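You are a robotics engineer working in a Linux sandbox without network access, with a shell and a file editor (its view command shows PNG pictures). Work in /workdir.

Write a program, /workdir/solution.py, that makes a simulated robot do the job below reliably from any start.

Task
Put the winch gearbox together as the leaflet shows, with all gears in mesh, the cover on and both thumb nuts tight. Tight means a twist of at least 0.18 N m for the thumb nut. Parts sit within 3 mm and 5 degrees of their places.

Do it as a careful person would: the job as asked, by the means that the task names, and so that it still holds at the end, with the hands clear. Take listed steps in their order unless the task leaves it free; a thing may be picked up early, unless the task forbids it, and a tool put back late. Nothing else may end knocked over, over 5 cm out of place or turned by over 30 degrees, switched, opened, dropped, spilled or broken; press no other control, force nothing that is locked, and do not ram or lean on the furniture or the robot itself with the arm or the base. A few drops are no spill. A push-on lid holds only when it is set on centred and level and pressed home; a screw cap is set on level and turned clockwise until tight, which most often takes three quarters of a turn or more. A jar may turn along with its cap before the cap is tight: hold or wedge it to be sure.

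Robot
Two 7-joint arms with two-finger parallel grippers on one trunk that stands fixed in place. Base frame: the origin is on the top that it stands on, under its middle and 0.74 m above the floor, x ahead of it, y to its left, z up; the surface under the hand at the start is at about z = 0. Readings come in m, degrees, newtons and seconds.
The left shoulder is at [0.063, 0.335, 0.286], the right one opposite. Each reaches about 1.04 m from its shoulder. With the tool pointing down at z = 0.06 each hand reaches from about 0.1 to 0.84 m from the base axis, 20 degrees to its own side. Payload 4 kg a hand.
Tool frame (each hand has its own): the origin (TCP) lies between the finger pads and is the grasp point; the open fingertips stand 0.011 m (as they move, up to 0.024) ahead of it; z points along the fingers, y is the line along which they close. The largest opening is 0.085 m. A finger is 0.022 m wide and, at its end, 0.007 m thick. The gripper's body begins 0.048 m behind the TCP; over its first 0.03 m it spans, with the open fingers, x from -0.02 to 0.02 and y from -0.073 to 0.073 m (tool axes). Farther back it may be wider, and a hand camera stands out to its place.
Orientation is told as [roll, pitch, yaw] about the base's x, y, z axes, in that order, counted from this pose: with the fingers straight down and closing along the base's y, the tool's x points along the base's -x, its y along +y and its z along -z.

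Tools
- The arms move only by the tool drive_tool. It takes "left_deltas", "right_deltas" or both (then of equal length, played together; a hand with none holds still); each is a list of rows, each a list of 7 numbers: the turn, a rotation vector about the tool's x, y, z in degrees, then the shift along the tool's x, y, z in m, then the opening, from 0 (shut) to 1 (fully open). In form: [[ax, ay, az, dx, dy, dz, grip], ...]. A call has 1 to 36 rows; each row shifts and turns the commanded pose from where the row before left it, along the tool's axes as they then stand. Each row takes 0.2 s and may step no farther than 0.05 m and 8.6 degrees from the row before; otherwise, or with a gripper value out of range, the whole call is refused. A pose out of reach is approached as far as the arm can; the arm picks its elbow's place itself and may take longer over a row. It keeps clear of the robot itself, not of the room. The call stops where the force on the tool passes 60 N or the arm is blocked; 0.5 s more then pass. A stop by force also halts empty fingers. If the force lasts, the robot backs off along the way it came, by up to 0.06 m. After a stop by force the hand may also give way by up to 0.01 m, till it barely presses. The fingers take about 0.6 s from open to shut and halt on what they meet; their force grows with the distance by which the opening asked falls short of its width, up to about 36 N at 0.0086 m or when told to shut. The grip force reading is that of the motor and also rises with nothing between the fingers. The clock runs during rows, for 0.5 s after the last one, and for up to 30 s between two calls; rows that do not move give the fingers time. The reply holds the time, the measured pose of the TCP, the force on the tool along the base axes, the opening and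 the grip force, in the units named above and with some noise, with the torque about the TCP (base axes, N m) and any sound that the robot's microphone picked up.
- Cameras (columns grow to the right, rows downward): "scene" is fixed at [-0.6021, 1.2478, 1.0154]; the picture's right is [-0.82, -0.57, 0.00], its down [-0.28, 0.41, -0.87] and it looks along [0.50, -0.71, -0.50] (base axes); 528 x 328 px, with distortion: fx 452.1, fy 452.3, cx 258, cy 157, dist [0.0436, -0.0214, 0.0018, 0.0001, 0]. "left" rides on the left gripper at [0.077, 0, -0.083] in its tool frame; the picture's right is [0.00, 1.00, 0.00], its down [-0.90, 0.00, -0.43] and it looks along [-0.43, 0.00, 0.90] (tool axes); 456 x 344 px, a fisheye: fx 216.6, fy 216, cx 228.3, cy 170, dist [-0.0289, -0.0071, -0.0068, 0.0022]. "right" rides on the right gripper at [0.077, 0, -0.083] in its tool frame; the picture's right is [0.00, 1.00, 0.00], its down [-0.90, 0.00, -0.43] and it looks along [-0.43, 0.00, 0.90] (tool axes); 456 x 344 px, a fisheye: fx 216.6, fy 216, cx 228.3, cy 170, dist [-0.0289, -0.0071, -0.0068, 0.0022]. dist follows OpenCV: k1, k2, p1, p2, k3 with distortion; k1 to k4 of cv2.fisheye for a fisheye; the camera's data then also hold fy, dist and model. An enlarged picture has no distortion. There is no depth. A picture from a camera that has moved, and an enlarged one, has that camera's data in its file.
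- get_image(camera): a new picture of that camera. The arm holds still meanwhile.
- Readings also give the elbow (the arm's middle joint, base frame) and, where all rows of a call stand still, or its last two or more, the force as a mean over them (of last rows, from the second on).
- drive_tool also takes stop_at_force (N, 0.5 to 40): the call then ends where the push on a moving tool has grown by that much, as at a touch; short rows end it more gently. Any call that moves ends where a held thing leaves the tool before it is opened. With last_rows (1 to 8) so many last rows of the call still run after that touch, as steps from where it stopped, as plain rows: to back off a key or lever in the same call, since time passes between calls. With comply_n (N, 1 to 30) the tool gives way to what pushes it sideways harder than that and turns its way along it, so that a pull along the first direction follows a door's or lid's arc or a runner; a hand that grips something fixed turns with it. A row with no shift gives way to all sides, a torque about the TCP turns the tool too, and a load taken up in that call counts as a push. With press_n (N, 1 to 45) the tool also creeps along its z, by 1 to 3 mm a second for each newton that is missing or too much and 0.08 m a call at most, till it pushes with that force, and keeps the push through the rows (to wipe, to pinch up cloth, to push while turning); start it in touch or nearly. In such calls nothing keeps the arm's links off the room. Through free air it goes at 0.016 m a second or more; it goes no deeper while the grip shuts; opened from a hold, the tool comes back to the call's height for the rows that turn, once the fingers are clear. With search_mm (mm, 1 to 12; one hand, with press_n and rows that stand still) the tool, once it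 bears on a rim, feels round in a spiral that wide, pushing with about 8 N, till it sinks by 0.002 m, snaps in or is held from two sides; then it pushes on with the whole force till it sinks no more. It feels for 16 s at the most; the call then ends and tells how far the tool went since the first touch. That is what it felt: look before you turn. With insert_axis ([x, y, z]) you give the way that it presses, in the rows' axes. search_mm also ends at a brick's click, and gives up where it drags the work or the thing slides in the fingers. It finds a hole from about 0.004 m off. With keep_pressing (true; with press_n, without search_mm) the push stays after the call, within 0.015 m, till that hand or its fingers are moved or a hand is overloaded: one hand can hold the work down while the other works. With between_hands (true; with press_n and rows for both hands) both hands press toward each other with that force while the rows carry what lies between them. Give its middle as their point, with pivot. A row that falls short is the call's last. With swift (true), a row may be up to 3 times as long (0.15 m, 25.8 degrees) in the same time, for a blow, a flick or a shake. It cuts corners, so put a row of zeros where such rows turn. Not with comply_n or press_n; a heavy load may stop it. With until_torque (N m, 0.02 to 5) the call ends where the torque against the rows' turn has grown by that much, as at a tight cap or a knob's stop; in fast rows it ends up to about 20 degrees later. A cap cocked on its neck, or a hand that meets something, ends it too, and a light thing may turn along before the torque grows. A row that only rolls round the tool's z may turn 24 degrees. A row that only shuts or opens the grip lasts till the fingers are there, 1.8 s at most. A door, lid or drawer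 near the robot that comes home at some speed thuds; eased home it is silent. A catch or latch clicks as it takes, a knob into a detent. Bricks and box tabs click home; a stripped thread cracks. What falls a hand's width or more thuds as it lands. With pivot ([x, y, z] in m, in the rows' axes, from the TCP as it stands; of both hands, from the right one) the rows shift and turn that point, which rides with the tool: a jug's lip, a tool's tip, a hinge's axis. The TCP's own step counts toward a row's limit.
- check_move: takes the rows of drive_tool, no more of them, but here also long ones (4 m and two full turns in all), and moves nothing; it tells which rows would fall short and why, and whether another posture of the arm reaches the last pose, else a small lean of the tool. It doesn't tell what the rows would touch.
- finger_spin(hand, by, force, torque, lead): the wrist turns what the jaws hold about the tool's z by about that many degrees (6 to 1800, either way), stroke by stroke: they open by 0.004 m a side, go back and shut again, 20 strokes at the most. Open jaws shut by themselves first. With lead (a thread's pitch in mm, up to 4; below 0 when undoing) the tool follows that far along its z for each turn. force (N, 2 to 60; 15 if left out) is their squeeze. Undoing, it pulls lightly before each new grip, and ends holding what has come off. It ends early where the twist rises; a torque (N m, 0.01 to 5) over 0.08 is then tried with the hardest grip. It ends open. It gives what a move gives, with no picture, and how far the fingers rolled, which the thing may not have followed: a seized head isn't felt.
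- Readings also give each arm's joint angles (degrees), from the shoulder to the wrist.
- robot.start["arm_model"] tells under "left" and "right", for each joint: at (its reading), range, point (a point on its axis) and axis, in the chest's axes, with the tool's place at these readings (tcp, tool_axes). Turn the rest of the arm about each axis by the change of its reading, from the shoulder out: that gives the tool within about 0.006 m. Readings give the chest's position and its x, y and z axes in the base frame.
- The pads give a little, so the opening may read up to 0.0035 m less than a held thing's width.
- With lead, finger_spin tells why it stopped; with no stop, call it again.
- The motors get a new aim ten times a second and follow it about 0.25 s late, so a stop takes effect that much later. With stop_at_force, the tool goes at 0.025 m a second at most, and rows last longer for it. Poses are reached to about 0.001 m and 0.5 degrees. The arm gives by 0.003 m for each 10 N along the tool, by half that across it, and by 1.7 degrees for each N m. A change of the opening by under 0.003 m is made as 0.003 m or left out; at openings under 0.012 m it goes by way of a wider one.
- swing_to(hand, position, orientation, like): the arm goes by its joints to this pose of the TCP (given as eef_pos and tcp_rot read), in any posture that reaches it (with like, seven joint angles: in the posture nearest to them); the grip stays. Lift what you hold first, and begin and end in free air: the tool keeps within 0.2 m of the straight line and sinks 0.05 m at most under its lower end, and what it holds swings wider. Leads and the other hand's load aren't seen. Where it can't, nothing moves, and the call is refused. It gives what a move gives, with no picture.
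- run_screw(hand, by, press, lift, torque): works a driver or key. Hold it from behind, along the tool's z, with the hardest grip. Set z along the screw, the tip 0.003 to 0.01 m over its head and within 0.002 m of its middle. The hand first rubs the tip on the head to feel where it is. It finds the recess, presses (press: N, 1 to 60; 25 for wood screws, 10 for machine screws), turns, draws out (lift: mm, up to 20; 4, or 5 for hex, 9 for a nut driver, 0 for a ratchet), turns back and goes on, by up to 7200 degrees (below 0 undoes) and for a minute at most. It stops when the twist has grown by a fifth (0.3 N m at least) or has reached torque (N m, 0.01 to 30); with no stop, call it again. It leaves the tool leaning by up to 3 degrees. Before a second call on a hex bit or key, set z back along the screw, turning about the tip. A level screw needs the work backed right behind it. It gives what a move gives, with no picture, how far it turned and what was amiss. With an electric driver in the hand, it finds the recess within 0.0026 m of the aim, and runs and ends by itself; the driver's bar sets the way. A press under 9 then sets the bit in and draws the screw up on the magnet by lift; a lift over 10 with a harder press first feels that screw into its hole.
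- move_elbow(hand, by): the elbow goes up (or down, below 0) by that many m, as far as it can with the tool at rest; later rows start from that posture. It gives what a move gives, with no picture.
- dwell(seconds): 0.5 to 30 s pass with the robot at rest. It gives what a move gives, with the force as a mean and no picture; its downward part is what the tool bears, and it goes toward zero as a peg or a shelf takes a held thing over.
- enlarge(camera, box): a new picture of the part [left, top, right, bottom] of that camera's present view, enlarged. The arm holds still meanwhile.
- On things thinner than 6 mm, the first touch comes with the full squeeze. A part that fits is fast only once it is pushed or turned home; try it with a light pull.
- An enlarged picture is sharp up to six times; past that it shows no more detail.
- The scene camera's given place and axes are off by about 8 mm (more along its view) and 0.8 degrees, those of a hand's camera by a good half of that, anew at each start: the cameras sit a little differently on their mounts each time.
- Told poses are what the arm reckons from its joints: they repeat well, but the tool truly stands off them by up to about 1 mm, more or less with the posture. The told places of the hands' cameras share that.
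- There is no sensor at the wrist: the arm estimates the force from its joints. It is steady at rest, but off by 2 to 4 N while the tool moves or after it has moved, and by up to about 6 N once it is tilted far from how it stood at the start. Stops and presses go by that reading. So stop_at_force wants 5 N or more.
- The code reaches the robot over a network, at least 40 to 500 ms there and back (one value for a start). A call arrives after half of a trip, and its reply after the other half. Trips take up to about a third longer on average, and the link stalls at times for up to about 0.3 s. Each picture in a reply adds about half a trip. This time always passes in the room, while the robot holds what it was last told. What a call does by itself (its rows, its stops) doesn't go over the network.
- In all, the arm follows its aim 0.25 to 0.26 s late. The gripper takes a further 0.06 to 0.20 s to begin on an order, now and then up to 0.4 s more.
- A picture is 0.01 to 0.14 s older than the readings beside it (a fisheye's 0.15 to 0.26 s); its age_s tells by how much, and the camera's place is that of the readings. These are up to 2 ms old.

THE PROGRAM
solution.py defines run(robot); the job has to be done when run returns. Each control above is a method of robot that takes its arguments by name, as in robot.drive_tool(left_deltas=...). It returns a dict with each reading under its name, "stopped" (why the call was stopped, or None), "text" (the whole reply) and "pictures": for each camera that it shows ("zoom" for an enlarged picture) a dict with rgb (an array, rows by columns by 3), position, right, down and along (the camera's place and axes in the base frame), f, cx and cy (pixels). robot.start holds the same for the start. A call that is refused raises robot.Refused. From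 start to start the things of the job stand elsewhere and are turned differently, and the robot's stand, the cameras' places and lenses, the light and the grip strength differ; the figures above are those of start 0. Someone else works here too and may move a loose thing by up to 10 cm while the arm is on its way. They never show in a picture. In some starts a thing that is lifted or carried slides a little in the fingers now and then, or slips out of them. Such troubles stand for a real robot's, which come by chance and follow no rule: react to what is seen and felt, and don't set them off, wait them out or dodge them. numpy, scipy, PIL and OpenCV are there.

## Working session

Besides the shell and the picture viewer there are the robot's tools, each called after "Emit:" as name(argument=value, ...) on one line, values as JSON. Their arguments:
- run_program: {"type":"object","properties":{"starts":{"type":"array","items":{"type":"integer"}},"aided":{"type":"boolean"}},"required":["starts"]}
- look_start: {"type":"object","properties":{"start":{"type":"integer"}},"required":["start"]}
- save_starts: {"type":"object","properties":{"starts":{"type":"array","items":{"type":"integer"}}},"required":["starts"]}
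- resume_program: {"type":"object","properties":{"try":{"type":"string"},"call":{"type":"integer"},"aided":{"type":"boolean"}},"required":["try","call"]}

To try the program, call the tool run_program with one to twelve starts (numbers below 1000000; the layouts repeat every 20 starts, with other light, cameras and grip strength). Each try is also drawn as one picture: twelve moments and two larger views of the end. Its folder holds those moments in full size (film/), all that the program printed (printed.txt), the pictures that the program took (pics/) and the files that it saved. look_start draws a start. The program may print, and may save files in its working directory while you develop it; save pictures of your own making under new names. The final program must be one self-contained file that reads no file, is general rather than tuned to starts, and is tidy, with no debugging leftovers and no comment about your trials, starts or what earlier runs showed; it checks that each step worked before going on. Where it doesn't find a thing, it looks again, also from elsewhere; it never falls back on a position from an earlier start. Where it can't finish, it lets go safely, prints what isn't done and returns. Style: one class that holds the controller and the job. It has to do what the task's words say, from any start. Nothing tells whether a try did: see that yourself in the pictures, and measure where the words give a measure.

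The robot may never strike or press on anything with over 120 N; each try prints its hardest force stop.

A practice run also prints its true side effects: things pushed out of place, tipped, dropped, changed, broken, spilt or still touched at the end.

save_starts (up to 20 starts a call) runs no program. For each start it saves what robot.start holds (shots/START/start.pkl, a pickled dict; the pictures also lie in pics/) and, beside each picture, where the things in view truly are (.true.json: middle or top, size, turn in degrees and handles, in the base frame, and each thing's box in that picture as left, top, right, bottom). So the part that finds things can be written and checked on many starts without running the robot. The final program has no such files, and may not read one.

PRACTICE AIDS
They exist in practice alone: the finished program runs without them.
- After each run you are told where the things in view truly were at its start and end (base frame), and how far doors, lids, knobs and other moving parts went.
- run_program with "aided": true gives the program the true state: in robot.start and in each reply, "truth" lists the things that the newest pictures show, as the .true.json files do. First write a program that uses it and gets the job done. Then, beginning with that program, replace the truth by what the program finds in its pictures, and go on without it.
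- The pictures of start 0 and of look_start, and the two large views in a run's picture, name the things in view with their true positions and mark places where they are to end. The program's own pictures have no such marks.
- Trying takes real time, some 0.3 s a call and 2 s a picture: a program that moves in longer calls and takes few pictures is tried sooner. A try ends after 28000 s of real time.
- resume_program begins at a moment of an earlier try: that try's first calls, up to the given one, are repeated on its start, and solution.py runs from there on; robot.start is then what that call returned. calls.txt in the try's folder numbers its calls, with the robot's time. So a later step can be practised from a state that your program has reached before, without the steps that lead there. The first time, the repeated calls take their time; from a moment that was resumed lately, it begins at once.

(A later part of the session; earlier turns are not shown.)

Emit:
run_program(starts=[81,83,85,86,87,90,91,93,95,96,97,98], aided=true)

```text
start 81: the program ran to its end; ended at 2016 s after 828 calls; force stops 0; side effects: none; picture: runs/024_start81/film.png
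truly, at the start (base frame, m): ring gear middle [0.357, 0.1, 0.02], turned -76.0 degrees; sun gear middle [0.183, -0.007, 0.026], turned 172.0 degrees; planet gear middle [0.393, 0.243, 0.026], turned -179.0 degrees; planet gear middle [0.251, 0.25, 0.026], turned -31.0 degrees; planet gear middle [0.201, 0.176, 0.026], turned 95.0 degrees; gear cover middle [0.365, -0.41, 0.029], turned -175.0 degrees; thumb nut middle [0.163, -0.15, 0.008], turned -63.0 degrees; thumb nut middle [0.181, -0.223, 0.02], turned 168.0 degrees; winch leaflet middle [0.572, -0.077, 0.133], turned -89.0 degrees; winch gear case middle [0.342, -0.1, 0.051], turned -90.0 degrees; winch board middle [0.312, -0.1, 0.006], turned -90.0 degrees; ignition coil box middle [0.302, 0.375, 0.028], turned -84.0 degrees; disc sander plug middle [0.8, 0.042, 0.2], turned 180.0 degrees
truly, at the end (base frame, m): ring gear middle [0.342, -0.1, 0.048], turned -120.0 degrees; sun gear middle [0.342, -0.1, 0.054], turned -116.0 degrees; planet gear middle [0.376, -0.099, 0.054], turned 164.0 degrees; planet gear middle [0.324, -0.129, 0.054], turned 166.0 degrees; planet gear middle [0.325, -0.07, 0.054], turned 142.0 degrees; gear cover middle [0.342, -0.1, 0.074], turned -90.0 degrees; thumb nut middle [0.342, -0.177, 0.083], turned 164.0 degrees; thumb nut middle [0.342, -0.023, 0.083], turned -151.0 degrees; red tape gun middle [0.315, -0.575, 0.029], turned 0.0 degrees; ignition coil box middle [0.302, 0.375, 0.028], turned -84.0 degrees; brake cylinder middle [0.202, 0.37, 0.023], turned -102.0 degrees

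start 83: the program ran to its end; ended at 926 s after 482 calls; force stops 0; side effects: none; picture: runs/024_start83/film.png
truly, at the start (base frame, m): ring gear middle [0.357, 0.15, 0.02], turned -76.0 degrees; sun gear middle [0.164, 0.02, 0.02], turned 59.0 degrees; planet gear middle [0.445, 0.287, 0.026], turned 135.0 degrees; planet gear middle [0.31, 0.286, 0.026], turned -42.0 degrees; planet gear middle [0.197, 0.119, 0.026], turned 102.0 degrees; gear cover middle [0.352, -0.285, 0.029], turned -72.0 degrees; thumb nut middle [0.187, -0.351, 0.02], turned -98.0 degrees; thumb nut middle [0.139, -0.255, 0.008], turned 98.0 degrees; winch leaflet middle [0.566, -0.048, 0.133], turned -89.0 degrees; winch gear case middle [0.342, -0.05, 0.051], turned -90.0 degrees; winch board middle [0.312, -0.05, 0.006], turned -90.0 degrees; ignition coil box middle [0.302, 0.425, 0.028], turned -84.0 degrees; brake cylinder middle [0.202, 0.42, 0.023], turned -102.0 degrees
truly, at the end (base frame, m): ring gear middle [0.342, -0.051, 0.048], turned -102.0 degrees; sun gear middle [0.342, -0.05, 0.054], turned -4.0 degrees; planet gear middle [0.325, -0.079, 0.054], turned 3.0 degrees; planet gear middle [0.376, -0.05, 0.054], turned -70.0 degrees; planet gear middle [0.325, -0.02, 0.054], turned 74.0 degrees; gear cover middle [0.343, -0.05, 0.074], turned -90.0 degrees; thumb nut middle [0.342, 0.027, 0.083], turned -71.0 degrees; thumb nut middle [0.342, -0.127, 0.083], turned 79.0 degrees; red tape gun middle [0.315, -0.525, 0.029], turned 0.0 degrees; ignition coil box middle [0.302, 0.425, 0.028], turned -84.0 degrees; brake cylinder middle [0.202, 0.42, 0.023], turned -102.0 degrees

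start 85: the program ran to its end; ended at 1202 s after 562 calls; force stops 0; side effects: none; picture: runs/024_start85/film.png
truly, at the start (base frame, m): ring gear middle [0.368, 0.158, 0.02], turned -40.0 degrees; sun gear middle [0.134, -0.182, 0.014], turned 178.0 degrees; planet gear middle [0.413, 0.319, 0.026], turned -150.0 degrees; planet gear middle [0.311, 0.313, 0.026], turned -6.0 degrees; planet gear middle [0.203, -0.009, 0.026], turned -55.0 degrees; gear cover middle [0.342, -0.277, 0.029], turned -31.0 degrees; thumb nut middle [0.133, -0.244, 0.008], turned -63.0 degrees; thumb nut middle [0.178, -0.325, 0.02], turned -140.0 degrees; winch leaflet middle [0.574, -0.043, 0.133], turned -90.0 degrees; ignition coil box middle [0.302, 0.425, 0.028], turned -84.0 degrees; winch gear case middle [0.342, -0.05, 0.051], turned -90.0 degrees; winch board middle [0.312, -0.05, 0.006], turned -90.0 degrees; brake cylinder middle [0.202, 0.42, 0.023], turned -102.0 degrees; disc sander plug middle [0.8, 0.092, 0.2], turned 180.0 degrees; disc sander cord middle [0.847, 0.124, 0.148]
truly, at the end (base frame, m): ring gear middle [0.342, -0.05, 0.048], turned -68.0 degrees; planet gear middle [0.325, -0.079, 0.054], turned 99.0 degrees; planet gear middle [0.376, -0.05, 0.054], turned -24.0 degrees; planet gear middle [0.325, -0.021, 0.054], turned -72.0 degrees; gear cover middle [0.342, -0.05, 0.074], turned -90.0 degrees; thumb nut middle [0.342, 0.027, 0.083], turned -113.0 degrees; thumb nut middle [0.341, -0.127, 0.083], turned 122.0 degrees; red tape gun middle [0.315, -0.525, 0.029], turned 0.0 degrees; ignition coil box middle [0.302, 0.425, 0.028], turned -84.0 degrees; brake cylinder middle [0.202, 0.42, 0.023], turned -102.0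 degrees

start 86: the program ran to its end; ended at 3051 s after 1074 calls; force stops 0; side effects: none; picture: runs/024_start86/film.png
truly, at the start (base frame, m): ring gear middle [0.357, 0.2, 0.02], turned -76.0 degrees; sun gear middle [0.191, 0.231, 0.026], turned -21.0 degrees; planet gear middle [0.291, 0.384, 0.021], turned -97.0 degrees; planet gear middle [0.369, 0.337, 0.026], turned -131.0 degrees; planet gear middle [0.221, 0.076, 0.026], turned -2.0 degrees; gear cover middle [0.35, -0.293, 0.029], turned -3.0 degrees; thumb nut middle [0.128, -0.172, 0.008], turned 163.0 degrees; thumb nut middle [0.192, -0.023, 0.02], turned -109.0 degrees; winch gear case middle [0.342, 0.0, 0.051], turned -90.0 degrees; winch leaflet middle [0.576, 0.033, 0.133], turned -93.0 degrees; winch board middle [0.312, 0.0, 0.006], turned -90.0 degrees; ignition coil box middle [0.302, 0.475, 0.028], turned -84.0 degrees; brake cylinder middle [0.202, 0.47, 0.023], turned -102.0 degrees; disc sander plug middle [0.8, 0.142, 0.2], turned 180.0 degrees
truly, at the end (base frame, m): ring gear middle [0.342, 0.0, 0.048], turned -113.0 degrees; sun gear middle [0.342, 0.001, 0.054], turned -53.0 degrees; planet gear middle [0.325, -0.029, 0.054], turned 67.0 degrees; planet gear middle [0.325, 0.03, 0.054], turned -29.0 degrees; planet gear middle [0.376, 0.0, 0.054], turned 42.0 degrees; gear cover middle [0.343, 0.001, 0.074], turned -90.0 degrees; thumb nut middle [0.307, 0.0, 0.084], turned -109.0 degrees; thumb nut middle [0.342, 0.077, 0.083], turned -106.0 degrees; red tape gun middle [0.315, -0.475, 0.029], turned 0.0 degrees; ignition coil box middle [0.302, 0.475, 0.028], turned -84.0 degrees; brake cylinder middle [0.202, 0.47, 0.023], turned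 -102.0 degrees
truly, parts that move: cordless polisher trigger slides from 0 (shut) to 6 (open) mm: -0 at the start, -0 to -0 on the way, -0 at the end; cordless polisher anvil turns from 0 (shut) to 360 (open) degrees: -0 at the start, -0 to -0 on the way, -0 at the end
Stopped: no thumb nut 2 was found. Not done: thumb nut 2.

start 87: the program ran to its end; ended at 997 s after 378 calls; force stops 0; side effects: none; picture: runs/024_start87/film.png
truly, at the start (base frame, m): ring gear middle [0.357, 0.1, 0.02], turned -76.0 degrees; sun gear middle [0.196, 0.018, 0.026], turned 38.0 degrees; planet gear middle [0.427, 0.234, 0.026], turned -31.0 degrees; planet gear middle [0.348, 0.269, 0.026], turned -71.0 degrees; planet gear middle [0.21, 0.209, 0.026], turned -13.0 degrees; gear cover middle [0.334, -0.341, 0.029], turned -95.0 degrees; thumb nut middle [0.154, -0.349, 0.008], turned 43.0 degrees; thumb nut middle [0.205, -0.189, 0.02], turned 90.0 degrees; winch leaflet middle [0.562, -0.089, 0.133], turned -91.0 degrees; winch gear case middle [0.342, -0.1, 0.051], turned -90.0 degrees; winch board middle [0.312, -0.1, 0.006], turned -90.0 degrees; ignition coil box middle [0.302, 0.375, 0.028], turned -84.0 degrees; disc sander plug middle [0.8, 0.042, 0.2], turned 180.0 degrees; brake cylinder middle [0.202, 0.37, 0.023], turned -102.0 degrees
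truly, at the end (base frame, m): ring gear middle [0.342, -0.1, 0.048], turned -87.0 degrees; sun gear middle [0.196, 0.018, 0.026], turned 38.0 degrees; planet gear middle [0.325, -0.07, 0.054], turned -54.0 degrees; planet gear middle [0.375, -0.1, 0.054], turned -101.0 degrees; planet gear middle [0.317, -0.106, 0.054], turned 134.0 degrees; gear cover middle [0.334, -0.341, 0.029], turned -95.0 degrees; thumb nut middle [0.154, -0.349, 0.008], turned 43.0 degrees; thumb nut middle [0.205, -0.189, 0.02], turned 90.0 degrees; red tape gun middle [0.315, -0.575, 0.029], turned 0.0 degrees; ignition coil box middle [0.302, 0.375, 0.028], turned -84.0 degrees; brake cylinder middle [0.202, 0.37, 0.023], turned -102.0 degrees
Stopped: the planet gear 3 could not be put in. Not done: planet gear 3, sun gear, cover, thumb nut 1, thumb nut 2.

start 90: the program ran to its end; ended at 672 s after 261 calls; force stops 0; side effects: none; picture: runs/024_start90/film.png
truly, at the start (base frame, m): ring gear middle [0.357, 0.05, 0.02], turned -76.0 degrees; sun gear middle [0.151, -0.268, 0.014], turned -54.0 degrees; planet gear middle [0.399, 0.2, 0.026], turned -13.0 degrees; planet gear middle [0.264, 0.2, 0.026], turned 111.0 degrees; planet gear middle [0.182, 0.097, 0.026], turned -33.0 degrees; gear cover middle [0.352, -0.385, 0.029], turned -72.0 degrees; thumb nut middle [0.167, 0.016, 0.012], turned -79.0 degrees; thumb nut middle [0.216, -0.435, 0.02], turned 178.0 degrees; winch leaflet middle [0.579, -0.156, 0.133], turned -89.0 degrees; winch gear case middle [0.342, -0.15, 0.051], turned -90.0 degrees; winch board middle [0.312, -0.15, 0.006], turned -90.0 degrees; ignition coil box middle [0.302, 0.325, 0.028], turned -84.0 degrees; disc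 sander plug middle [0.8, -0.008, 0.2], turned 180.0 degrees; brake cylinder middle [0.202, 0.32, 0.023], turned -102.0 degrees; disc sander cord middle [0.847, 0.024, 0.148]
truly, at the end (base frame, m): ring gear middle [0.342, -0.15, 0.048], turned -99.0 degrees; sun gear middle [0.151, -0.268, 0.014], turned -54.0 degrees; planet gear middle [0.376, -0.15, 0.054], turned -38.0 degrees; planet gear middle [0.264, 0.2, 0.026], turned 111.0 degrees; planet gear middle [0.325, -0.121, 0.054], turned -64.0 degrees; gear cover middle [0.352, -0.385, 0.029], turned -72.0 degrees; thumb nut middle [0.167, 0.016, 0.012], turned -79.0 degrees; thumb nut middle [0.216, -0.435, 0.02], turned 178.0 degrees; red tape gun middle [0.315, -0.625, 0.029], turned 0.0 degrees; ignition coil box middle [0.302, 0.325, 0.028], turned -84.0 degrees; brake cylinder middle [0.202, 0.32, 0.023], turned -102.0 degrees
Stopped: no planet gear 3 was found. Not done: planet gear 3, sun gear, cover, thumb nut 1, thumb nut 2.

start 91: the program ran to its end; ended at 1337 s after 590 calls; force stops 0; side effects: none; picture: runs/024_start91/film.png
truly, at the start (base frame, m): ring gear middle [0.307, 0.2, 0.02], turned -76.0 degrees; sun gear middle [0.128, 0.075, 0.026], turned 131.0 degrees; planet gear middle [0.279, 0.344, 0.026], turned 41.0 degrees; planet gear middle [0.192, 0.366, 0.026], turned -111.0 degrees; planet gear middle [0.117, 0.201, 0.022], turned 153.0 degrees; gear cover middle [0.256, -0.232, 0.029], turned 99.0 degrees; thumb nut middle [0.172, -0.018, 0.02], turned 24.0 degrees; thumb nut middle [0.096, -0.158, 0.008], turned 101.0 degrees; winch leaflet middle [0.515, -0.032, 0.133], turned -89.0 degrees; ignition coil box middle [0.252, 0.475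, 0.028], turned -84.0 degrees; winch gear case middle [0.292, 0.0, 0.051], turned -90.0 degrees; winch board middle [0.262, 0.0, 0.006], turned -90.0 degrees; brake cylinder middle [0.152, 0.47, 0.023], turned -102.0 degrees; disc sander cord middle [0.797, 0.174, 0.148]; cordless polisher middle [0.85, -0.101, 0.294], turned -180.0 degrees; cordless polisher trigger middle [0.85, -0.132, 0.308], slid to -0.0 (shut 0.0, open 0.006)
truly, at the end (base frame, m): ring gear middle [0.292, 0.0, 0.048], turned -69.0 degrees; sun gear middle [0.292, 0.0, 0.054], turned -176.0 degrees; planet gear middle [0.326, 0.0, 0.054], turned -121.0 degrees; planet gear middle [0.275, 0.029, 0.054], turned -2.0 degrees; planet gear middle [0.275, -0.029, 0.054], turned 72.0 degrees; gear cover middle [0.293, 0.0, 0.074], turned 90.0 degrees; thumb nut middle [0.292, 0.077, 0.083], turned 32.0 degrees; thumb nut middle [0.292, -0.077, 0.083], turned 38.0 degrees; red tape gun middle [0.265, -0.475, 0.029], turned 0.0 degrees; ignition coil box middle [0.252, 0.475, 0.028], turned -84.0 degrees; brake cylinder middle [0.152, 0.47, 0.023], turned -102.0 degrees
truly, parts that move: cordless polisher trigger slides from 0 (shut) to 6 (open) mm: -0 at the start, -0 to -0 on the way, -0 at the end

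start 93: the program ran to its end; ended at 1827 s after 709 calls; force stops 0; side effects: none; picture: runs/024_start93/film.png
truly, at the start (base frame, m): ring gear middle [0.371, 0.039, 0.02], turned -87.0 degrees; sun gear middle [0.158, -0.215, 0.014], turned 137.0 degrees; planet gear middle [0.322, 0.167, 0.026], turned -138.0 degrees; planet gear middle [0.251, 0.17, 0.026], turned -68.0 degrees; planet gear middle [0.157, 0.126, 0.02], turned 129.0 degrees; gear cover middle [0.357, -0.402, 0.029], turned -99.0 degrees; thumb nut middle [0.18, -0.146, 0.02], turned -24.0 degrees; thumb nut middle [0.162, -0.408, 0.008], turned 88.0 degrees; winch leaflet middle [0.567, -0.121, 0.133], turned -91.0 degrees; winch gear case middle [0.342, -0.15, 0.051], turned -90.0 degrees; winch board middle [0.312, -0.15, 0.006], turned -90.0 degrees; ignition coil box middle [0.302, 0.325, 0.028], turned -84.0 degrees; disc sander plug middle [0.8, -0.008, 0.2], turned 180.0 degrees; brake cylinder middle [0.202, 0.32, 0.023], turned -102.0 degrees
truly, at the end (base frame, m): ring gear middle [0.342, -0.15, 0.048], turned -111.0 degrees; sun gear middle [0.343, -0.149, 0.054], turned 91.0 degrees; planet gear middle [0.376, -0.15, 0.054], turned -146.0 degrees; planet gear middle [0.325, -0.12, 0.054], turned -23.0 degrees; planet gear middle [0.326, -0.179, 0.054], turned 73.0 degrees; gear cover middle [0.343, -0.149, 0.074], turned -90.0 degrees; thumb nut middle [0.342, -0.072, 0.083], turned -15.0 degrees; thumb nut middle [0.342, -0.226, 0.083], turned 112.0 degrees; red tape gun middle [0.315, -0.625, 0.029], turned 0.0 degrees; ignition coil box middle [0.302, 0.325, 0.028], turned -84.0 degrees; brake cylinder middle [0.202, 0.32, 0.023], turned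 -102.0 degrees
truly, parts that move: cordless polisher anvil turns from 0 (shut) to 360 (open) degrees: -0 at the start, -0 to -0 on the way, -0 at the end

start 95: the program ran to its end; ended at 1701 s after 677 calls; force stops 0; side effects: wg nut1 on the floor; picture: runs/024_start95/film.png
truly, at the start (base frame, m): ring gear middle [0.357, 0.05, 0.02], turned -76.0 degrees; sun gear middle [0.161, 0.134, 0.019], turned 16.0 degrees; planet gear middle [0.341, 0.19, 0.026], turned -6.0 degrees; planet gear middle [0.277, 0.16, 0.026], turned -53.0 degrees; planet gear middle [0.141, -0.216, 0.014], turned -56.0 degrees; gear cover middle [0.306, -0.408, 0.029], turned 162.0 degrees; thumb nut middle [0.22, -0.085, 0.02], turned 31.0 degrees; thumb nut middle [0.213, -0.134, 0.02], turned -178.0 degrees; winch leaflet middle [0.564, -0.18, 0.133], turned -90.0 degrees; winch gear case middle [0.342, -0.15, 0.051], turned -90.0 degrees; winch board middle [0.312, -0.15, 0.006], turned -90.0 degrees; ignition coil box middle [0.302, 0.325, 0.028], turned -84.0 degrees; brake cylinder middle [0.202, 0.32, 0.023], turned -102.0 degrees; cordless polisher middle [0.9, -0.251, 0.294], turned -180.0 degrees; disc sander plug middle [0.8, -0.008, 0.2], turned 180.0 degrees
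truly, at the end (base frame, m): ring gear middle [0.342, -0.15, 0.048], turned -99.0 degrees; sun gear middle [0.342, -0.15, 0.054], turned 47.0 degrees; planet gear middle [0.325, -0.12, 0.054], turned -40.0 degrees; planet gear middle [0.325, -0.179, 0.054], turned -86.0 degrees; planet gear middle [0.376, -0.15, 0.054], turned -157.0 degrees; gear cover middle [0.343, -0.15, 0.074], turned -90.0 degrees; thumb nut middle [0.342, -0.073, 0.083], turned -7.0 degrees; thumb nut middle [-0.216, 0.844, -0.726], turned 72.0 degrees; red tape gun middle [0.315, -0.625, 0.029], turned 0.0 degrees; ignition coil box middle [0.302, 0.325, 0.028], turned -84.0 degrees; brake cylinder middle [0.202, 0.32, 0.023], turned -102.0 degrees
Stopped: no thumb nut 2 was found. Not done: thumb nut 2.

start 96: the program ran to its end; ended at 671 s after 323 calls; force stops 0; side effects: none; picture: runs/024_start96/film.png
truly, at the start (base frame, m): ring gear middle [0.288, 0.058, 0.02], turned -10.0 degrees; sun gear middle [0.092, -0.224, 0.014], turned -110.0 degrees; planet gear middle [0.371, 0.173, 0.026], turned 71.0 degrees; planet gear middle [0.264, 0.198, 0.026], turned -168.0 degrees; planet gear middle [0.129, -0.1, 0.026], turned 30.0 degrees; gear cover middle [0.287, -0.417, 0.029], turned -77.0 degrees; thumb nut middle [0.159, -0.262, 0.02], turned 162.0 degrees; thumb nut middle [0.161, -0.335, 0.02], turned 121.0 degrees; disc sander plug middle [0.75, -0.008, 0.2], turned 180.0 degrees; winch leaflet middle [0.529, -0.149, 0.133], turned -91.0 degrees; disc sander cord middle [0.797, 0.024, 0.148]; winch gear case middle [0.292, -0.15, 0.051], turned -90.0 degrees; winch board middle [0.262, -0.15, 0.006], turned -90.0 degrees; cordless polisher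 middle [0.85, -0.251, 0.294], turned -180.0 degrees; disc sander disc middle [0.95, 0.233, 0.29], turned to -0.0 degrees (shut 0.0, open 360.0)
truly, at the end (base frame, m): ring gear middle [0.292, -0.15, 0.048], turned -30.0 degrees; sun gear middle [0.087, -0.23, 0.014], turned -115.0 degrees; planet gear middle [0.326, -0.15, 0.054], turned 34.0 degrees; planet gear middle [0.275, -0.179, 0.054], turned -85.0 degrees; planet gear middle [0.276, -0.121, 0.054], turned 34.0 degrees; gear cover middle [0.287, -0.417, 0.029], turned -77.0 degrees; thumb nut middle [0.159, -0.262, 0.02], turned 162.0 degrees; thumb nut middle [0.161, -0.335, 0.02], turned 121.0 degrees; red tape gun middle [0.265, -0.625, 0.029], turned 0.0 degrees; ignition coil box middle [0.252, 0.325, 0.028], turned -84.0 degrees; brake cylinder middle [0.152, 0.32, 0.023], turned -102.0 degrees
truly, parts that move: disc sander disc turns from 0 (shut) to 360 (open) degrees: -0 at the start, -0 to -0 on the way, -0 at the end
Stopped: there is no free place to set a part down. Not done: sun gear, cover, thumb nut 1, thumb nut 2.

start 97: the program ran to its end; ended at 1484 s after 613 calls; force stops 0; side effects: none; picture: runs/024_start97/film.png
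truly, at the start (base frame, m): ring gear middle [0.357, 0.15, 0.02], turned -76.0 degrees; sun gear middle [0.197, 0.277, 0.026], turned 127.0 degrees; planet gear middle [0.422, 0.307, 0.026], turned 83.0 degrees; planet gear middle [0.273, 0.271, 0.026], turned -98.0 degrees; planet gear middle [0.165, 0.038, 0.021], turned 82.0 degrees; gear cover middle [0.312, -0.294, 0.029], turned 119.0 degrees; thumb nut middle [0.207, -0.108, 0.02], turned -174.0 degrees; thumb nut middle [0.166, -0.232, 0.01], turned 117.0 degrees; winch leaflet middle [0.571, -0.049, 0.133], turned -93.0 degrees; winch gear case middle [0.342, -0.05, 0.051], turned -90.0 degrees; winch board middle [0.312, -0.05, 0.006], turned -90.0 degrees; ignition coil box middle [0.302, 0.425, 0.028], turned -84.0 degrees; disc sander plug middle [0.8, 0.092, 0.2], turned 180.0 degrees; brake cylinder middle [0.202, 0.42, 0.023], turned -102.0 degrees; disc sander cord middle [0.847, 0.124, 0.148]
truly, at the end (base frame, m): ring gear middle [0.342, -0.05, 0.048], turned -102.0 degrees; sun gear middle [0.342, -0.05, 0.054], turned 56.0 degrees; planet gear middle [0.326, -0.02, 0.054], turned 26.0 degrees; planet gear middle [0.376, -0.05, 0.054], turned 124.0 degrees; planet gear middle [0.326, -0.079, 0.054], turned 52.0 degrees; gear cover middle [0.343, -0.049, 0.074], turned 90.0 degrees; thumb nut middle [0.342, 0.027, 0.083], turned 153.0 degrees; thumb nut middle [0.342, -0.127, 0.083], turned 7.0 degrees; red tape gun middle [0.315, -0.525, 0.029], turned 0.0 degrees; ignition coil box middle [0.302, 0.425, 0.028], turned -84.0 degrees; brake cylinder middle [0.202, 0.42, 0.023], turned -102.0 degrees
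truly, parts that move: cordless polisher anvil turns from 0 (shut) to 360 (open) degrees: -0 at the start, -0 to -0 on the way, -0 at the end

start 98: the program ran to its end; ended at 2056 s after 614 calls; force stops 0; side effects: none; picture: runs/024_start98/film.png
truly, at the start (base frame, m): ring gear middle [0.307, 0.0, 0.02], turned -76.0 degrees; sun gear middle [0.138, -0.269, 0.026], turned -29.0 degrees; planet gear middle [0.334, 0.182, 0.021], turned 163.0 degrees; planet gear middle [0.223, 0.182, 0.021], turned 144.0 degrees; planet gear middle [0.104, 0.061, 0.019], turned 113.0 degrees; gear cover middle [0.275, -0.432, 0.029], turned -97.0 degrees; thumb nut middle [0.094, -0.162, 0.008], turned 136.0 degrees; thumb nut middle [0.09, -0.434, 0.008], turned -77.0 degrees; winch leaflet middle [0.528, -0.234, 0.133], turned -93.0 degrees; winch gear case middle [0.292, -0.2, 0.051], turned -90.0 degrees; winch board middle [0.262, -0.2, 0.006], turned -90.0 degrees; disc sander plug middle [0.75, -0.058, 0.2], turned 180.0 degrees; cordless polisher middle [0.85, -0.301, 0.294], turned -180.0 degrees; ignition coil box middle [0.252, 0.275, 0.028], turned -84.0 degrees; battery pack middle [0.85, -0.3, 0.172], turned -180.0 degrees; cordless polisher anvil middle [0.85, -0.401, 0.353], turned to -0.0 degrees (shut 0.0, open 360.0)
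truly, at the end (base frame, m): ring gear middle [0.292, -0.201, 0.048], turned -100.0 degrees; sun gear middle [0.314, -0.233, 0.061], turned 10.0 degrees; planet gear middle [0.275, -0.229, 0.054], turned 105.0 degrees; planet gear middle [0.326, -0.2, 0.054], turned 31.0 degrees; planet gear middle [0.276, -0.171, 0.054], turned 58.0 degrees; gear cover middle [0.275, -0.432, 0.029], turned -97.0 degrees; thumb nut middle [0.094, -0.162, 0.008], turned 136.0 degrees; thumb nut middle [0.09, -0.434, 0.008], turned -77.0 degrees; red tape gun middle [0.265, -0.675, 0.029], turned 0.0 degrees; ignition coil box middle [0.252, 0.275, 0.028], turned -84.0 degrees; brake cylinder middle [0.152, 0.27, 0.023], turned -102.0 degrees; winch leaflet middle [0.545, -0.226, 0.133], turned -97.0 degrees
truly, parts that move: cordless polisher anvil turns from 0 (shut) to 360 (open) degrees: -0 at the start, -0 to -0 on the way, -0 at the end
Stopped: no sun gear was found. Not done: sun gear, cover, thumb nut 1, thumb nut 2.
```

```bash
cd /workdir/runs; for d in 024_*; do echo "== $d grip $(grep -m1 -A0 'drive_ . 1 ' $d/log.txt | awk '{print $NF}') $(tail -1 $d/log.txt | cut -c1-70)"; grep "EXP" $d/log.txt | sed 's/np.float64//g' | cut -c1-150; done
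```

```text
== 024_start81 grip 29.7  828 2015.5 10610 END real 10611 s cpu 454 s mem 239 MB {'drive_tool':
 606 1491.2 7341   EXP home True [(0.083, -139.0)] T [0.03, -0.22, 0.01] yaw -32.9 gap 0.0393 0.1
 612 1502.9 7458  EXP pressed True [(0.083, -151.0)] T [-0.08, 0.08, -0.13] yaw -84.2 gap 0.036 0.0
 816 1991.0 10402   EXP home True [(0.083, 174.0)] T [-0.13, 0.07, -0.01] yaw -50.9 gap 0.0393 0.1
 822 2002.7 10559  EXP pressed True [(0.083, 164.0)] T [-0.13, 0.01, 0.08] yaw -102.4 gap 0.036 0.1
== 024_start83 grip 27.0  482  925.9 5959 END real 5959 s cpu 111 s mem 235 MB {'drive_tool': 4
 352  661.6 3884   EXP home True [(0.083, -60.0)] T [0.11, -0.17, 0.07] yaw -135.0 gap 0.0395 0.1
 358  671.9 4009  EXP pressed True [(0.083, -72.0)] T [0.13, -0.32, -0.03] yaw -178.9 gap 0.0361 0.1
 470  903.0 5795   EXP home True [(0.083, 90.0)] T [0.08, 0.12, -0.13] yaw -44.1 gap 0.0395 0.0
 476  913.1 5920  EXP pressed True [(0.083, 79.0)] T [-0.2, 0.12, -0.07] yaw -95.6 gap 0.0361 0.1
== 024_start85 grip 38.8  562 1202.4 6748 END real 6749 s cpu 246 s mem 229 MB {'drive_tool': 4
 341  638.1 3700   EXP home True [(0.083, -100.0)] T [0.02, -0.09, -0.02] yaw -115.2 gap 0.0391 0.1
 347  648.0 3829  EXP pressed True [(0.083, -113.0)] T [0.0, -0.1, -0.06] yaw -179.1 gap 0.036 0.1
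 550 1181.1 6600   EXP home True [(0.083, 124.0)] T [-0.45, -0.2, -0.12] yaw -40.8 gap 0.0391 0.0
 556 1191.2 6708  EXP pressed True [(0.083, 122.0)] T [-0.4, -0.1, -0.15] yaw -95.3 gap 0.036 0.1
== 024_start86 grip 32.6 1074 3050.6 12649 END real 12650 s cpu 1155 s mem 239 MB {'drive_tool'
 672 1803.2 8098   EXP home True [(0.083, -95.0)] T [-0.28, 0.26, 0.12] yaw -109.2 gap 0.0393 0.1
 678 1814.1 8233  EXP pressed True [(0.083, -106.0)] T [-0.33, 0.4, 0.25] yaw -174.6 gap 0.036 0.1
== 024_start87 grip 24.0  378  997.2 4213 END real 4214 s cpu 313 s mem 239 MB {'drive_tool': 2
== 024_start90 grip 26.0  261  672.2 2467 END real 2468 s cpu 261 s mem 228 MB {'drive_tool': 1
== 024_start91 grip 28.1  590 1336.7 7290 END real 7291 s cpu 344 s mem 235 MB {'drive_tool': 5
 443 1009.9 5122   EXP home True [(0.083, 40.0)] T [0.05, 0.29, 0.02] yaw -6.1 gap 0.0398 0.0
 449 1019.7 5235  EXP pressed True [(0.083, 32.0)] T [-0.29, -0.09, 0.1] yaw -71.1 gap 0.0359 0.1
 575 1310.7 7135   EXP home True [(0.083, 47.0)] T [0.45, 0.07, 0.04] yaw -147.8 gap 0.0394 0.0
 581 1321.0 7242  EXP pressed True [(0.083, 38.0)] T [0.37, -0.26, 0.04] yaw 167.4 gap 0.0359 0.1
== 024_start93 grip 29.8  709 1827.3 8931 END real 8931 s cpu 567 s mem 235 MB {'drive_tool': 6
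 584 1555.2 6947   EXP home True [(0.083, -9.0)] T [-0.21, 0.23, -0.04] yaw -27.1 gap 0.0392 0.1
 590 1566.1 7086  EXP pressed True [(0.083, -15.0)] T [0.0, 0.15, -0.11] yaw -88.8 gap 0.036 0.0
 697 1803.7 8778   EXP home True [(0.083, 120.0)] T [0.02, 0.11, -0.05] yaw -49.5 gap 0.0396 0.0
 703 1814.7 8897  EXP pressed True [(0.083, 112.0)] T [-0.15, 0.33, -0.1] yaw -111.0 gap 0.036 0.1
== 024_start95 grip 25.2  677 1701.1 7257 END real 7257 s cpu 603 s mem 239 MB {'drive_tool': 5
 378  709.4 3971   EXP home True [(0.083, 3.0)] T [0.1, 0.14, -0.17] yaw -43.1 gap 0.0396 0.0
 384  720.3 4057  EXP pressed True [(0.083, -7.0)] T [0.48, 0.19, -0.28] yaw -89.2 gap 0.036 0.0
== 024_start96 grip 43.0  323  671.4 2783 END real 2783 s cpu 183 s mem 236 MB {'drive_tool': 2
== 024_start97 grip 25.9  613 1483.8 7508 END real 7508 s cpu 433 s mem 229 MB {'drive_tool': 5
 449 1103.9 5210   EXP home True [(0.083, 163.0)] T [-0.11, -0.12, 0.04] yaw -123.9 gap 0.0396 0.1
 455 1114.2 5338  EXP pressed True [(0.083, 153.0)] T [-0.18, 0.08, 0.11] yaw -178.7 gap 0.036 0.0
 601 1461.9 7396   EXP home True [(0.083, 16.0)] T [0.2, 0.18, 0.05] yaw -33.5 gap 0.0396 0.1
 607 1472.5 7483  EXP pressed True [(0.083, 7.0)] T [0.03, 0.0, 0.03] yaw -95.4 gap 0.036 0.0
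== 024_start98 grip 28.1  614 2056.0 7248 END real 7249 s cpu 943 s mem 229 MB {'drive_tool': 5
```

```bash
cd /workdir/runs; cat > ../src/story.sh <<'EOF'
#!/bin/bash
# usage: story.sh run from to
awk -v a=$2 -v b=$3 '$1>=a && $1<=b' /workdir/runs/$1/log.txt | grep -E "TOPPLE|> (survey|set_down|fit_in|pick_up|insert)|< (pick_up|seated|examine|choose|come_over False)|TRAVEL|left the|slid|thud|stopped|best (pick_up|in_hand)|REFUSED" | sed -E 's/^ *([0-9]+) +[0-9.]+ +[0-9]+ +/\1 /; s/; the commanded.*//' | cut -c1-${4:-170}
EOF
chmod +x ../src/story.sh; for d in 024_*; do echo "== $d"; grep -E "TOPPLE|> fit_in|> tighten" $d/log.txt | sed -E 's/^ *([0-9]+) +[0-9.]+ +[0-9]+ +/\1 /' | awk '/TOPPLE/{f=1} f' | cut -c1-80 | tr '\n' ';'; echo; done
```

```text
== 024_start81
172 TOPPLE planet over case [0.3408 -0.1701 0.1380 h16.2 t86.5];448 > fit_in sun gear;462 TOPPLE sun  [0.3776 0.1550 0.1036 h88.8 t83.9];509 > fit_in cover;540 > fit_in thumb nut 1;566 > tighten thumb nut 1;616 > fit_in thumb nut 2;630 TOPPLE nut  [0.3511 -0.2434 0.1408 h111.8 t95.6];776 > tighten thumb nut 2;
== 024_start83
129 TOPPLE planet  [0.2257 -0.2942 0.1070 h-122.4 t85.2];177 > fit_in sun gear;191 TOPPLE sun  [0.3882 0.1210 0.1016 h31.9 t80.3];238 > fit_in cover;268 > fit_in thumb nut 1;310 > tighten thumb nut 1;365 > fit_in thumb nut 2;380 TOPPLE nut  [0.3863 0.0947 0.1101 h50.7 t84.7];428 > tighten thumb nut 2;
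== 024_start85
129 TOPPLE planet  [0.2415 -0.3131 0.1080 h-16.6 t86.5];194 > fit_in sun gear;228 > fit_in cover;259 > fit_in thumb nut 1;301 > tighten thumb nut 1;351 > fit_in thumb nut 2;366 TOPPLE nut over case [0.3697 -0.0389 0.1163 h80.2 t87.4];511 > tighten thumb nut 2;
== 024_start86
128 TOPPLE planet  [0.3896 0.1430 0.1058 h-4.1 t87.0];536 > fit_in sun gear;572 > fit_in cover;601 > fit_in thumb nut 1;630 > tighten thumb nut 1;682 > fit_in thumb nut 2;695 TOPPLE nut over case [0.2868 -0.0105 0.1314 h152.7 t86.8];
== 024_start87
176 TOPPLE planet over case [0.3255 -0.1621 0.1134 h-52.0 t86.2];
== 024_start90

== 024_start91
182 TOPPLE planet  [0.2471 -0.2961 0.1130 h74.5 t105.3];230 > fit_in sun gear;243 TOPPLE sun  [0.3455 -0.1786 0.0986 h34.6 t78.0];347 > fit_in cover;376 > fit_in thumb nut 1;402 > tighten thumb nut 1;453 > fit_in thumb nut 2;468 TOPPLE nut  [0.3053 -0.1870 0.1110 h-76.1 t86.2];535 > tighten thumb nut 2;
== 024_start93
189 TOPPLE planet  [0.2525 0.1545 0.1080 h130.8 t88.0];237 > fit_in sun gear;251 TOPPLE sun  [0.3070 -0.3952 0.1044 h-76.0 t84.9];463 > fit_in cover;516 > fit_in thumb nut 1;542 > tighten thumb nut 1;594 > fit_in thumb nut 2;607 TOPPLE nut  [0.4050 0.0669 0.1102 h79.1 t82.9];657 > tighten thumb nut 2;
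== 024_start95
401 TOPPLE nut over case [0.3402 -0.1320 0.1213 h19.5 t86.1];
== 024_start96

== 024_start97
129 TOPPLE planet  [0.3522 0.2005 0.1060 h-84.2 t86.4];213 > fit_in sun gear;226 TOPPLE sun  [0.2699 -0.3142 0.1018 h-53.8 t87.2];352 > fit_in cover;381 > fit_in thumb nut 1;406 > tighten thumb nut 1;459 > fit_in thumb nut 2;474 TOPPLE nut  [0.4095 0.1947 0.1136 h43.7 t98.1];557 > tighten thumb nut 2;
== 024_start98
166 TOPPLE planet  [0.3456 -0.0709 0.1090 h-73.7 t88.5];233 > fit_in sun gear;247 TOPPLE sun over case [0.3143 -0.1887 0.1099 h41.2 t86.0];
```

```bash
cd /workdir/src; echo == 90; ./story.sh 024_start90 40 300; grep -E "loose planet" ../runs/024_start90/log.txt | cut -c1-150 | head -40; echo == 96; ./story.sh 024_start96 150 330
```

```text
== 90
43 > fit_in ring gear
47 < examine True
47 > pick_up right ring[0.3585 0.0489 0.0120 h5.2 t0.0] s0.76
48 < choose opt c0.1 [0.3983 0.0094 0.0380 az45.2 t0.0]
50 best pick_up ring [0.3586 0.0493 0.0128 h5.3 t0.0] s0.76 TRUE d[1.6, -0.7, 0.8] dyaw 4.1 tilt 0
54 best in_hand ring [0.3593 0.0469 0.1235 h6.7 t1.6] s0.73 TRUE d[2.1, 0.0, 1.5] dyaw -4.0 tilt 2
54 < pick_up True
54 > insert ring gear
55 < choose opt c0.0 [0.3628 -0.2024 0.0799 az20.0 t1.2]
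57 best in_hand ring [0.3434 -0.1496 0.0994 h-18.0 t0.6] s0.64 TRUE d[1.5, -0.6, 0.4] dyaw 3.8 tilt 1
60 best in_hand ring [0.3445 -0.1513 0.0508 h-18.1 t0.3] s0.66 TRUE d[1.5, -0.3, 0.8] dyaw 3.8 tilt 0
66 < seated True
66 > fit_in planet gear 1
70 < examine False
73 TRAVEL FAILED left [0.3306 -0.3312 0.2300 az-116.7 t0.0] at [0.3282 -0.3070 0.2342 az-113.8 t0.5] [67.0, 69.0, -9.0, 1.0, 9.0, 109.0, 47.0]
76 TRAVEL FAILED left [0.3587 -0.3191 0.2300 az-16.7 t0.0] at [0.3385 -0.3070 0.2303 az-76.5 t1.1] [66.0, 69.0, -2.0, 2.0, 2.0, 108.0, 10.0]
77 < examine False
81 < examine True
81 > pick_up left planet[0.3991 0.2002 0.0120 h11.1 t0.0] s0.80
82 < choose opt c0.0 [0.3991 0.2002 0.0535 az-18.9 t0.0]
84 best pick_up planet [0.3989 0.2010 0.0122 h11.0 t0.0] s0.80 TRUE d[-0.1, 1.0, -0.3] dyaw 0.0 tilt 0
88 best in_hand planet [0.3977 0.2024 0.1089 h11.2 t0.4] s0.75 TRUE d[-0.3, 1.4, 0.4] dyaw 0.2 tilt 0
88 < pick_up True
88 > insert planet gear 1
89 < choose opt c0.0 [0.3776 -0.1519 0.0807 az-45.5 t0.5]
91 best in_hand planet [0.3768 -0.1508 0.1025 h-15.6 t0.6] s0.68 TRUE d[-0.2, 1.4, 1.0] dyaw 0.4 tilt 0
94 best in_hand planet [0.3758 -0.1487 0.0702 h-16.5 t0.5] s0.70 TRUE d[-0.3, 2.2, 0.7] dyaw -0.5 tilt 1
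96 - drive_ l 17 {'stop_at_force': 10} [0.3763, -0.1504, 0.0881] F [-0.9, 0.8, -1.2] gap 0.0215 25.6 stopped in row 15 (left hand): the force on the tool changed by as mu
101 < seated True
101 > fit_in planet gear 2
106 < examine True
106 > pick_up right planet[0.1840 0.0958 0.0120 h39.1 t0.0] s0.83
107 < choose opt c0.0 [0.1840 0.0958 0.0535 az69.1 t0.0]
109 best pick_up planet [0.1836 0.0955 0.0121 h39.1 t0.0] s0.83 TRUE d[1.6, -1.5, -0.4] dyaw 0.1 tilt 0
113 best in_hand planet [0.1851 0.0947 0.1088 h38.2 t0.5] s0.77 TRUE d[1.1, -1.2, 0.3] dyaw 0.2 tilt 0
113 < pick_up True
113 > insert planet gear 2
114 < choose opt c0.0 [0.3253 -0.1188 0.0807 az39.9 t0.5]
116 best in_hand planet [0.3253 -0.1197 0.1002 h8.8 t0.3] s0.70 TRUE d[0.3, -0.7, 0.7] dyaw -0.2 tilt 1
119 best in_hand planet [0.3264 -0.1212 0.0709 h8.3 t0.3] s0.70 TRUE d[0.4, -1.2, 0.4] dyaw 0.3 tilt 1
126 < seated True
126 > fit_in planet gear 3
126 > survey planet
152 < examine False
156 < examine False
160 < examine False
160 > survey planet
185 < examine False
189 < examine False
192 TRAVEL FAILED left [0.3306 -0.3291 0.2300 az-116.6 t0.0] at [0.3284 -0.3074 0.2344 az-114.1 t0.6] [67.0, 69.0, -14.0, 2.0, 13.0, 109.0, 47.0]
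195 TRAVEL FAILED left [0.3587 -0.3169 0.2300 az-16.6 t0.0] at [0.3392 -0.3081 0.2301 az-72.8 t1.3] [66.0, 69.0, -6.0, 1.0, 7.0, 108.0, 6.0]
196 < examine False
201 < examine False
201 > survey planet
226 < examine False
230 TRAVEL FAILED left [0.3304 -0.3305 0.2300 az-116.7 t0.0] at [0.3293 -0.3070 0.2314 az-114.0 t0.4] [67.0, 69.0, -9.0, 1.0, 9.0, 109.0, 47.0]
233 TRAVEL FAILED left [0.3586 -0.3184 0.2300 az-16.7 t0.0] at [0.3388 -0.3075 0.2294 az-76.7 t1.1] [67.0, 69.0, 14.0, 2.0, -14.0, 108.0, 11.0]
234 < examine False
240 < examine False
240 > survey planet
  43   83.6  356  loose planet[0.4004 0.1986 0.0120 h7.7 t0.9] s0.53 TRUE d[1.3, -1.3, -0.5] dyaw -3.3 tilt 0
  43   83.6  356  loose planet[0.1770 0.0917 0.0005 h12.6 t2.1] s0.51 TRUE d[-4.6, -5.0, -12.0] dyaw -2.4 tilt 0
  43   83.6  356  loose planet[0.3778 -0.4517 0.0465 h2.8 t22.2] s0.22 TRUE d[196.3, -543.6, 33.0] dyaw 11.8 tilt 0
  43   83.6  356  loose planet[0.3460 -0.3174 0.0465 h0.4 t34.3] s0.20 TRUE d[157.6, -410.4, 31.6] dyaw 9.4 tilt 0
 148  302.4 1091   loose planet[0.3336 -0.3131 0.0450 h7.2 t3.7] s0.23 TRUE d[-41.6, -163.4, 4.4] dyaw -2.8 tilt 0
 148  302.4 1091   loose planet[0.3642 -0.1306 0.0545 h18.7 t84.0] s0.22 TRUE d[25.8, -8.9, 1.9] dyaw 10.7 tilt 0
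 148  302.4 1091   loose planet[0.3791 -0.4440 0.0449 h-3.2 t6.1] s0.16 TRUE d[2.5, -295.3, 4.3] dyaw 10.8 tilt 0
 181  401.9 1476   loose planet[0.3179 -0.0930 0.0544 h15.9 t71.2] s0.26 TRUE d[-0.7, 17.0, 4.8] dyaw 7.9 tilt 0
 181  401.9 1476   loose planet[0.4031 -0.1369 0.0543 h7.5 t73.1] s0.25 TRUE d[15.4, 7.5, 4.2] dyaw -2.5 tilt 0
 181  401.9 1476   loose planet[0.3462 -0.3155 0.0465 h23.4 t35.7] s0.21 TRUE d[-36.4, -161.2, 3.4] dyaw -10.6 tilt 0
 181  401.9 1476   loose planet[0.3823 -0.4353 0.0544 h0.1 t71.1] s0.20 TRUE d[15.3, -294.4, 4.7] dyaw -9.9 tilt 0
 222  545.9 2003   loose planet[0.1725 -0.6857 0.0193 h-2.6 t117.4] s0.31 TRUE d[-206.7, -524.2, -40.9] dyaw 11.4 tilt 0
 222  545.9 2003   loose planet[0.3821 -0.4367 0.0543 h0.8 t72.8] s0.21 TRUE d[15.2, -295.9, 4.3] dyaw -9.2 tilt 0
 222  545.9 2003   loose planet[0.3457 -0.3168 0.0465 h-1.0 t33.8] s0.20 TRUE d[-36.6, -162.7, 3.7] dyaw -11.0 tilt 0
 261  672.2 2467   loose planet[0.3335 -0.3139 0.0450 h7.2 t4.6] s0.23 TRUE d[-41.4, -164.1, 4.4] dyaw -2.8 tilt 0
 261  672.2 2467   loose planet[0.3640 -0.1302 0.0544 h-0.0 t83.1] s0.22 TRUE d[25.6, -9.0, 2.0] dyaw -8.0 tilt 0
 261  672.2 2467   loose planet[0.3784 -0.4442 0.0448 h12.4 t7.2] s0.17 TRUE d[2.4, -295.9, 4.2] dyaw 2.4 tilt 0
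== 96
153 < examine True
153 > pick_up right planet[0.2608 0.1992 0.0120 h-4.3 t0.0] s0.81
154 < choose opt c0.0 [0.2608 0.1992 0.0535 az65.7 t0.0]
156 best pick_up planet [0.2602 0.1988 0.0121 h-4.3 t0.0] s0.85 TRUE d[-0.8, 0.8, -0.4] dyaw -0.3 tilt 0
159 - drive_ r 13  [0.2597, 0.2002, 0.0968] F [-0.3, 1.8, 1.3] gap 0.0 34.4 stopped in row 7 (right hand): the held thing left the tool
159 > survey
180 < pick_up False
184 < examine False
189 < examine False
192 TRAVEL FAILED left [0.2711 -0.3527 0.2300 az-121.9 t0.0] at [0.2760 -0.3265 0.2296 az-118.2 t0.3] [72.0, 70.0, -10.0, 1.0, 10.0, 109.0, 46.0]
195 TRAVEL FAILED left [0.3002 -0.3432 0.2300 az-21.9 t0.0] at [0.2829 -0.3287 0.2288 az-84.4 t0.9] [71.0, 70.0, -17.0, 1.0, 16.0, 108.0, 13.0]
196 < examine False
200 < examine False
200 > survey planet
225 < examine False
229 < examine False
234 < examine True
234 > pick_up left planet[0.2587 0.1979 0.0120 h20.8 t0.0] s0.81
235 < choose opt c1.0 [0.2614 0.1957 0.0532 az-39.2 t10.0]
237 best pick_up planet [0.2586 0.1987 0.0124 h20.6 t0.0] s0.81 TRUE d[-0.4, -0.3, -0.1] dyaw -0.4 tilt 0
241 best in_hand planet [0.2582 0.1989 0.1047 h18.9 t0.5] s0.73 TRUE d[-0.7, -0.2, 1.2] dyaw -0.1 tilt 0
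241 < pick_up True
241 > insert planet gear 3
242 < choose opt c0.0 [0.2773 -0.1753 0.0843 az49.4 t9.5]
244 best in_hand planet [0.2733 -0.1778 0.1009 h107.0 t0.0] s0.72 TRUE d[-1.7, -0.7, 0.4] dyaw 0.0 tilt 0
247 best in_hand planet [0.2742 -0.1795 0.0713 h107.0 t0.0] s0.71 TRUE d[-1.8, -0.5, 0.8] dyaw -0.0 tilt 0
254 < seated True
254 > fit_in sun gear
259 < examine True
259 > pick_up right sun[0.0911 -0.2222 0.0000 h39.7 t0.0] s0.78
260 < choose opt c5.1 [0.0979 -0.2106 0.0368 az59.7 t30.0]
262 best pick_up sun [0.0906 -0.2228 0.0001 h39.5 t0.0] s0.79 TRUE d[-1.4, 1.2, -0.4] dyaw -0.5 tilt 0
266 < pick_up False
270 < examine True
270 > pick_up right sun[0.0894 -0.2240 0.0000 h-9.3 t0.0] s0.77
271 < choose opt c5.1 [0.0960 -0.2123 0.0368 az60.7 t30.0]
273 best pick_up sun [0.0896 -0.2248 0.0004 h-8.5 t0.0] s0.75 TRUE d[-1.4, 1.2, -0.1] dyaw 0.5 tilt 0
277 < pick_up False
282 < examine True
282 > pick_up left sun[0.0860 -0.2274 0.0000 h11.5 t0.0] s0.73
283 < choose opt c4.5 [0.0926 -0.2191 0.0389 az-128.5 t20.0]
285 best pick_up sun [0.0872 -0.2277 0.0002 h11.9 t0.0] s0.82 TRUE d[0.2, -0.7, -0.3] dyaw -0.1 tilt 0
289 best in_hand sun [0.0870 -0.2294 0.0589 h4.7 t0.2] s0.75 TRUE d[-0.0, -0.4, 1.4] dyaw -0.3 tilt 0
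289 < pick_up True
289 > set_down
304 > set_down
320 - drive_ l 36 {'stop_at_force': 6} [0.0931, -0.2216, 0.0421] F [1.0, 1.0, 3.4] gap 0.0183 42.4 stopped in row 17 (left hand): the force on the tool changed by as much
```

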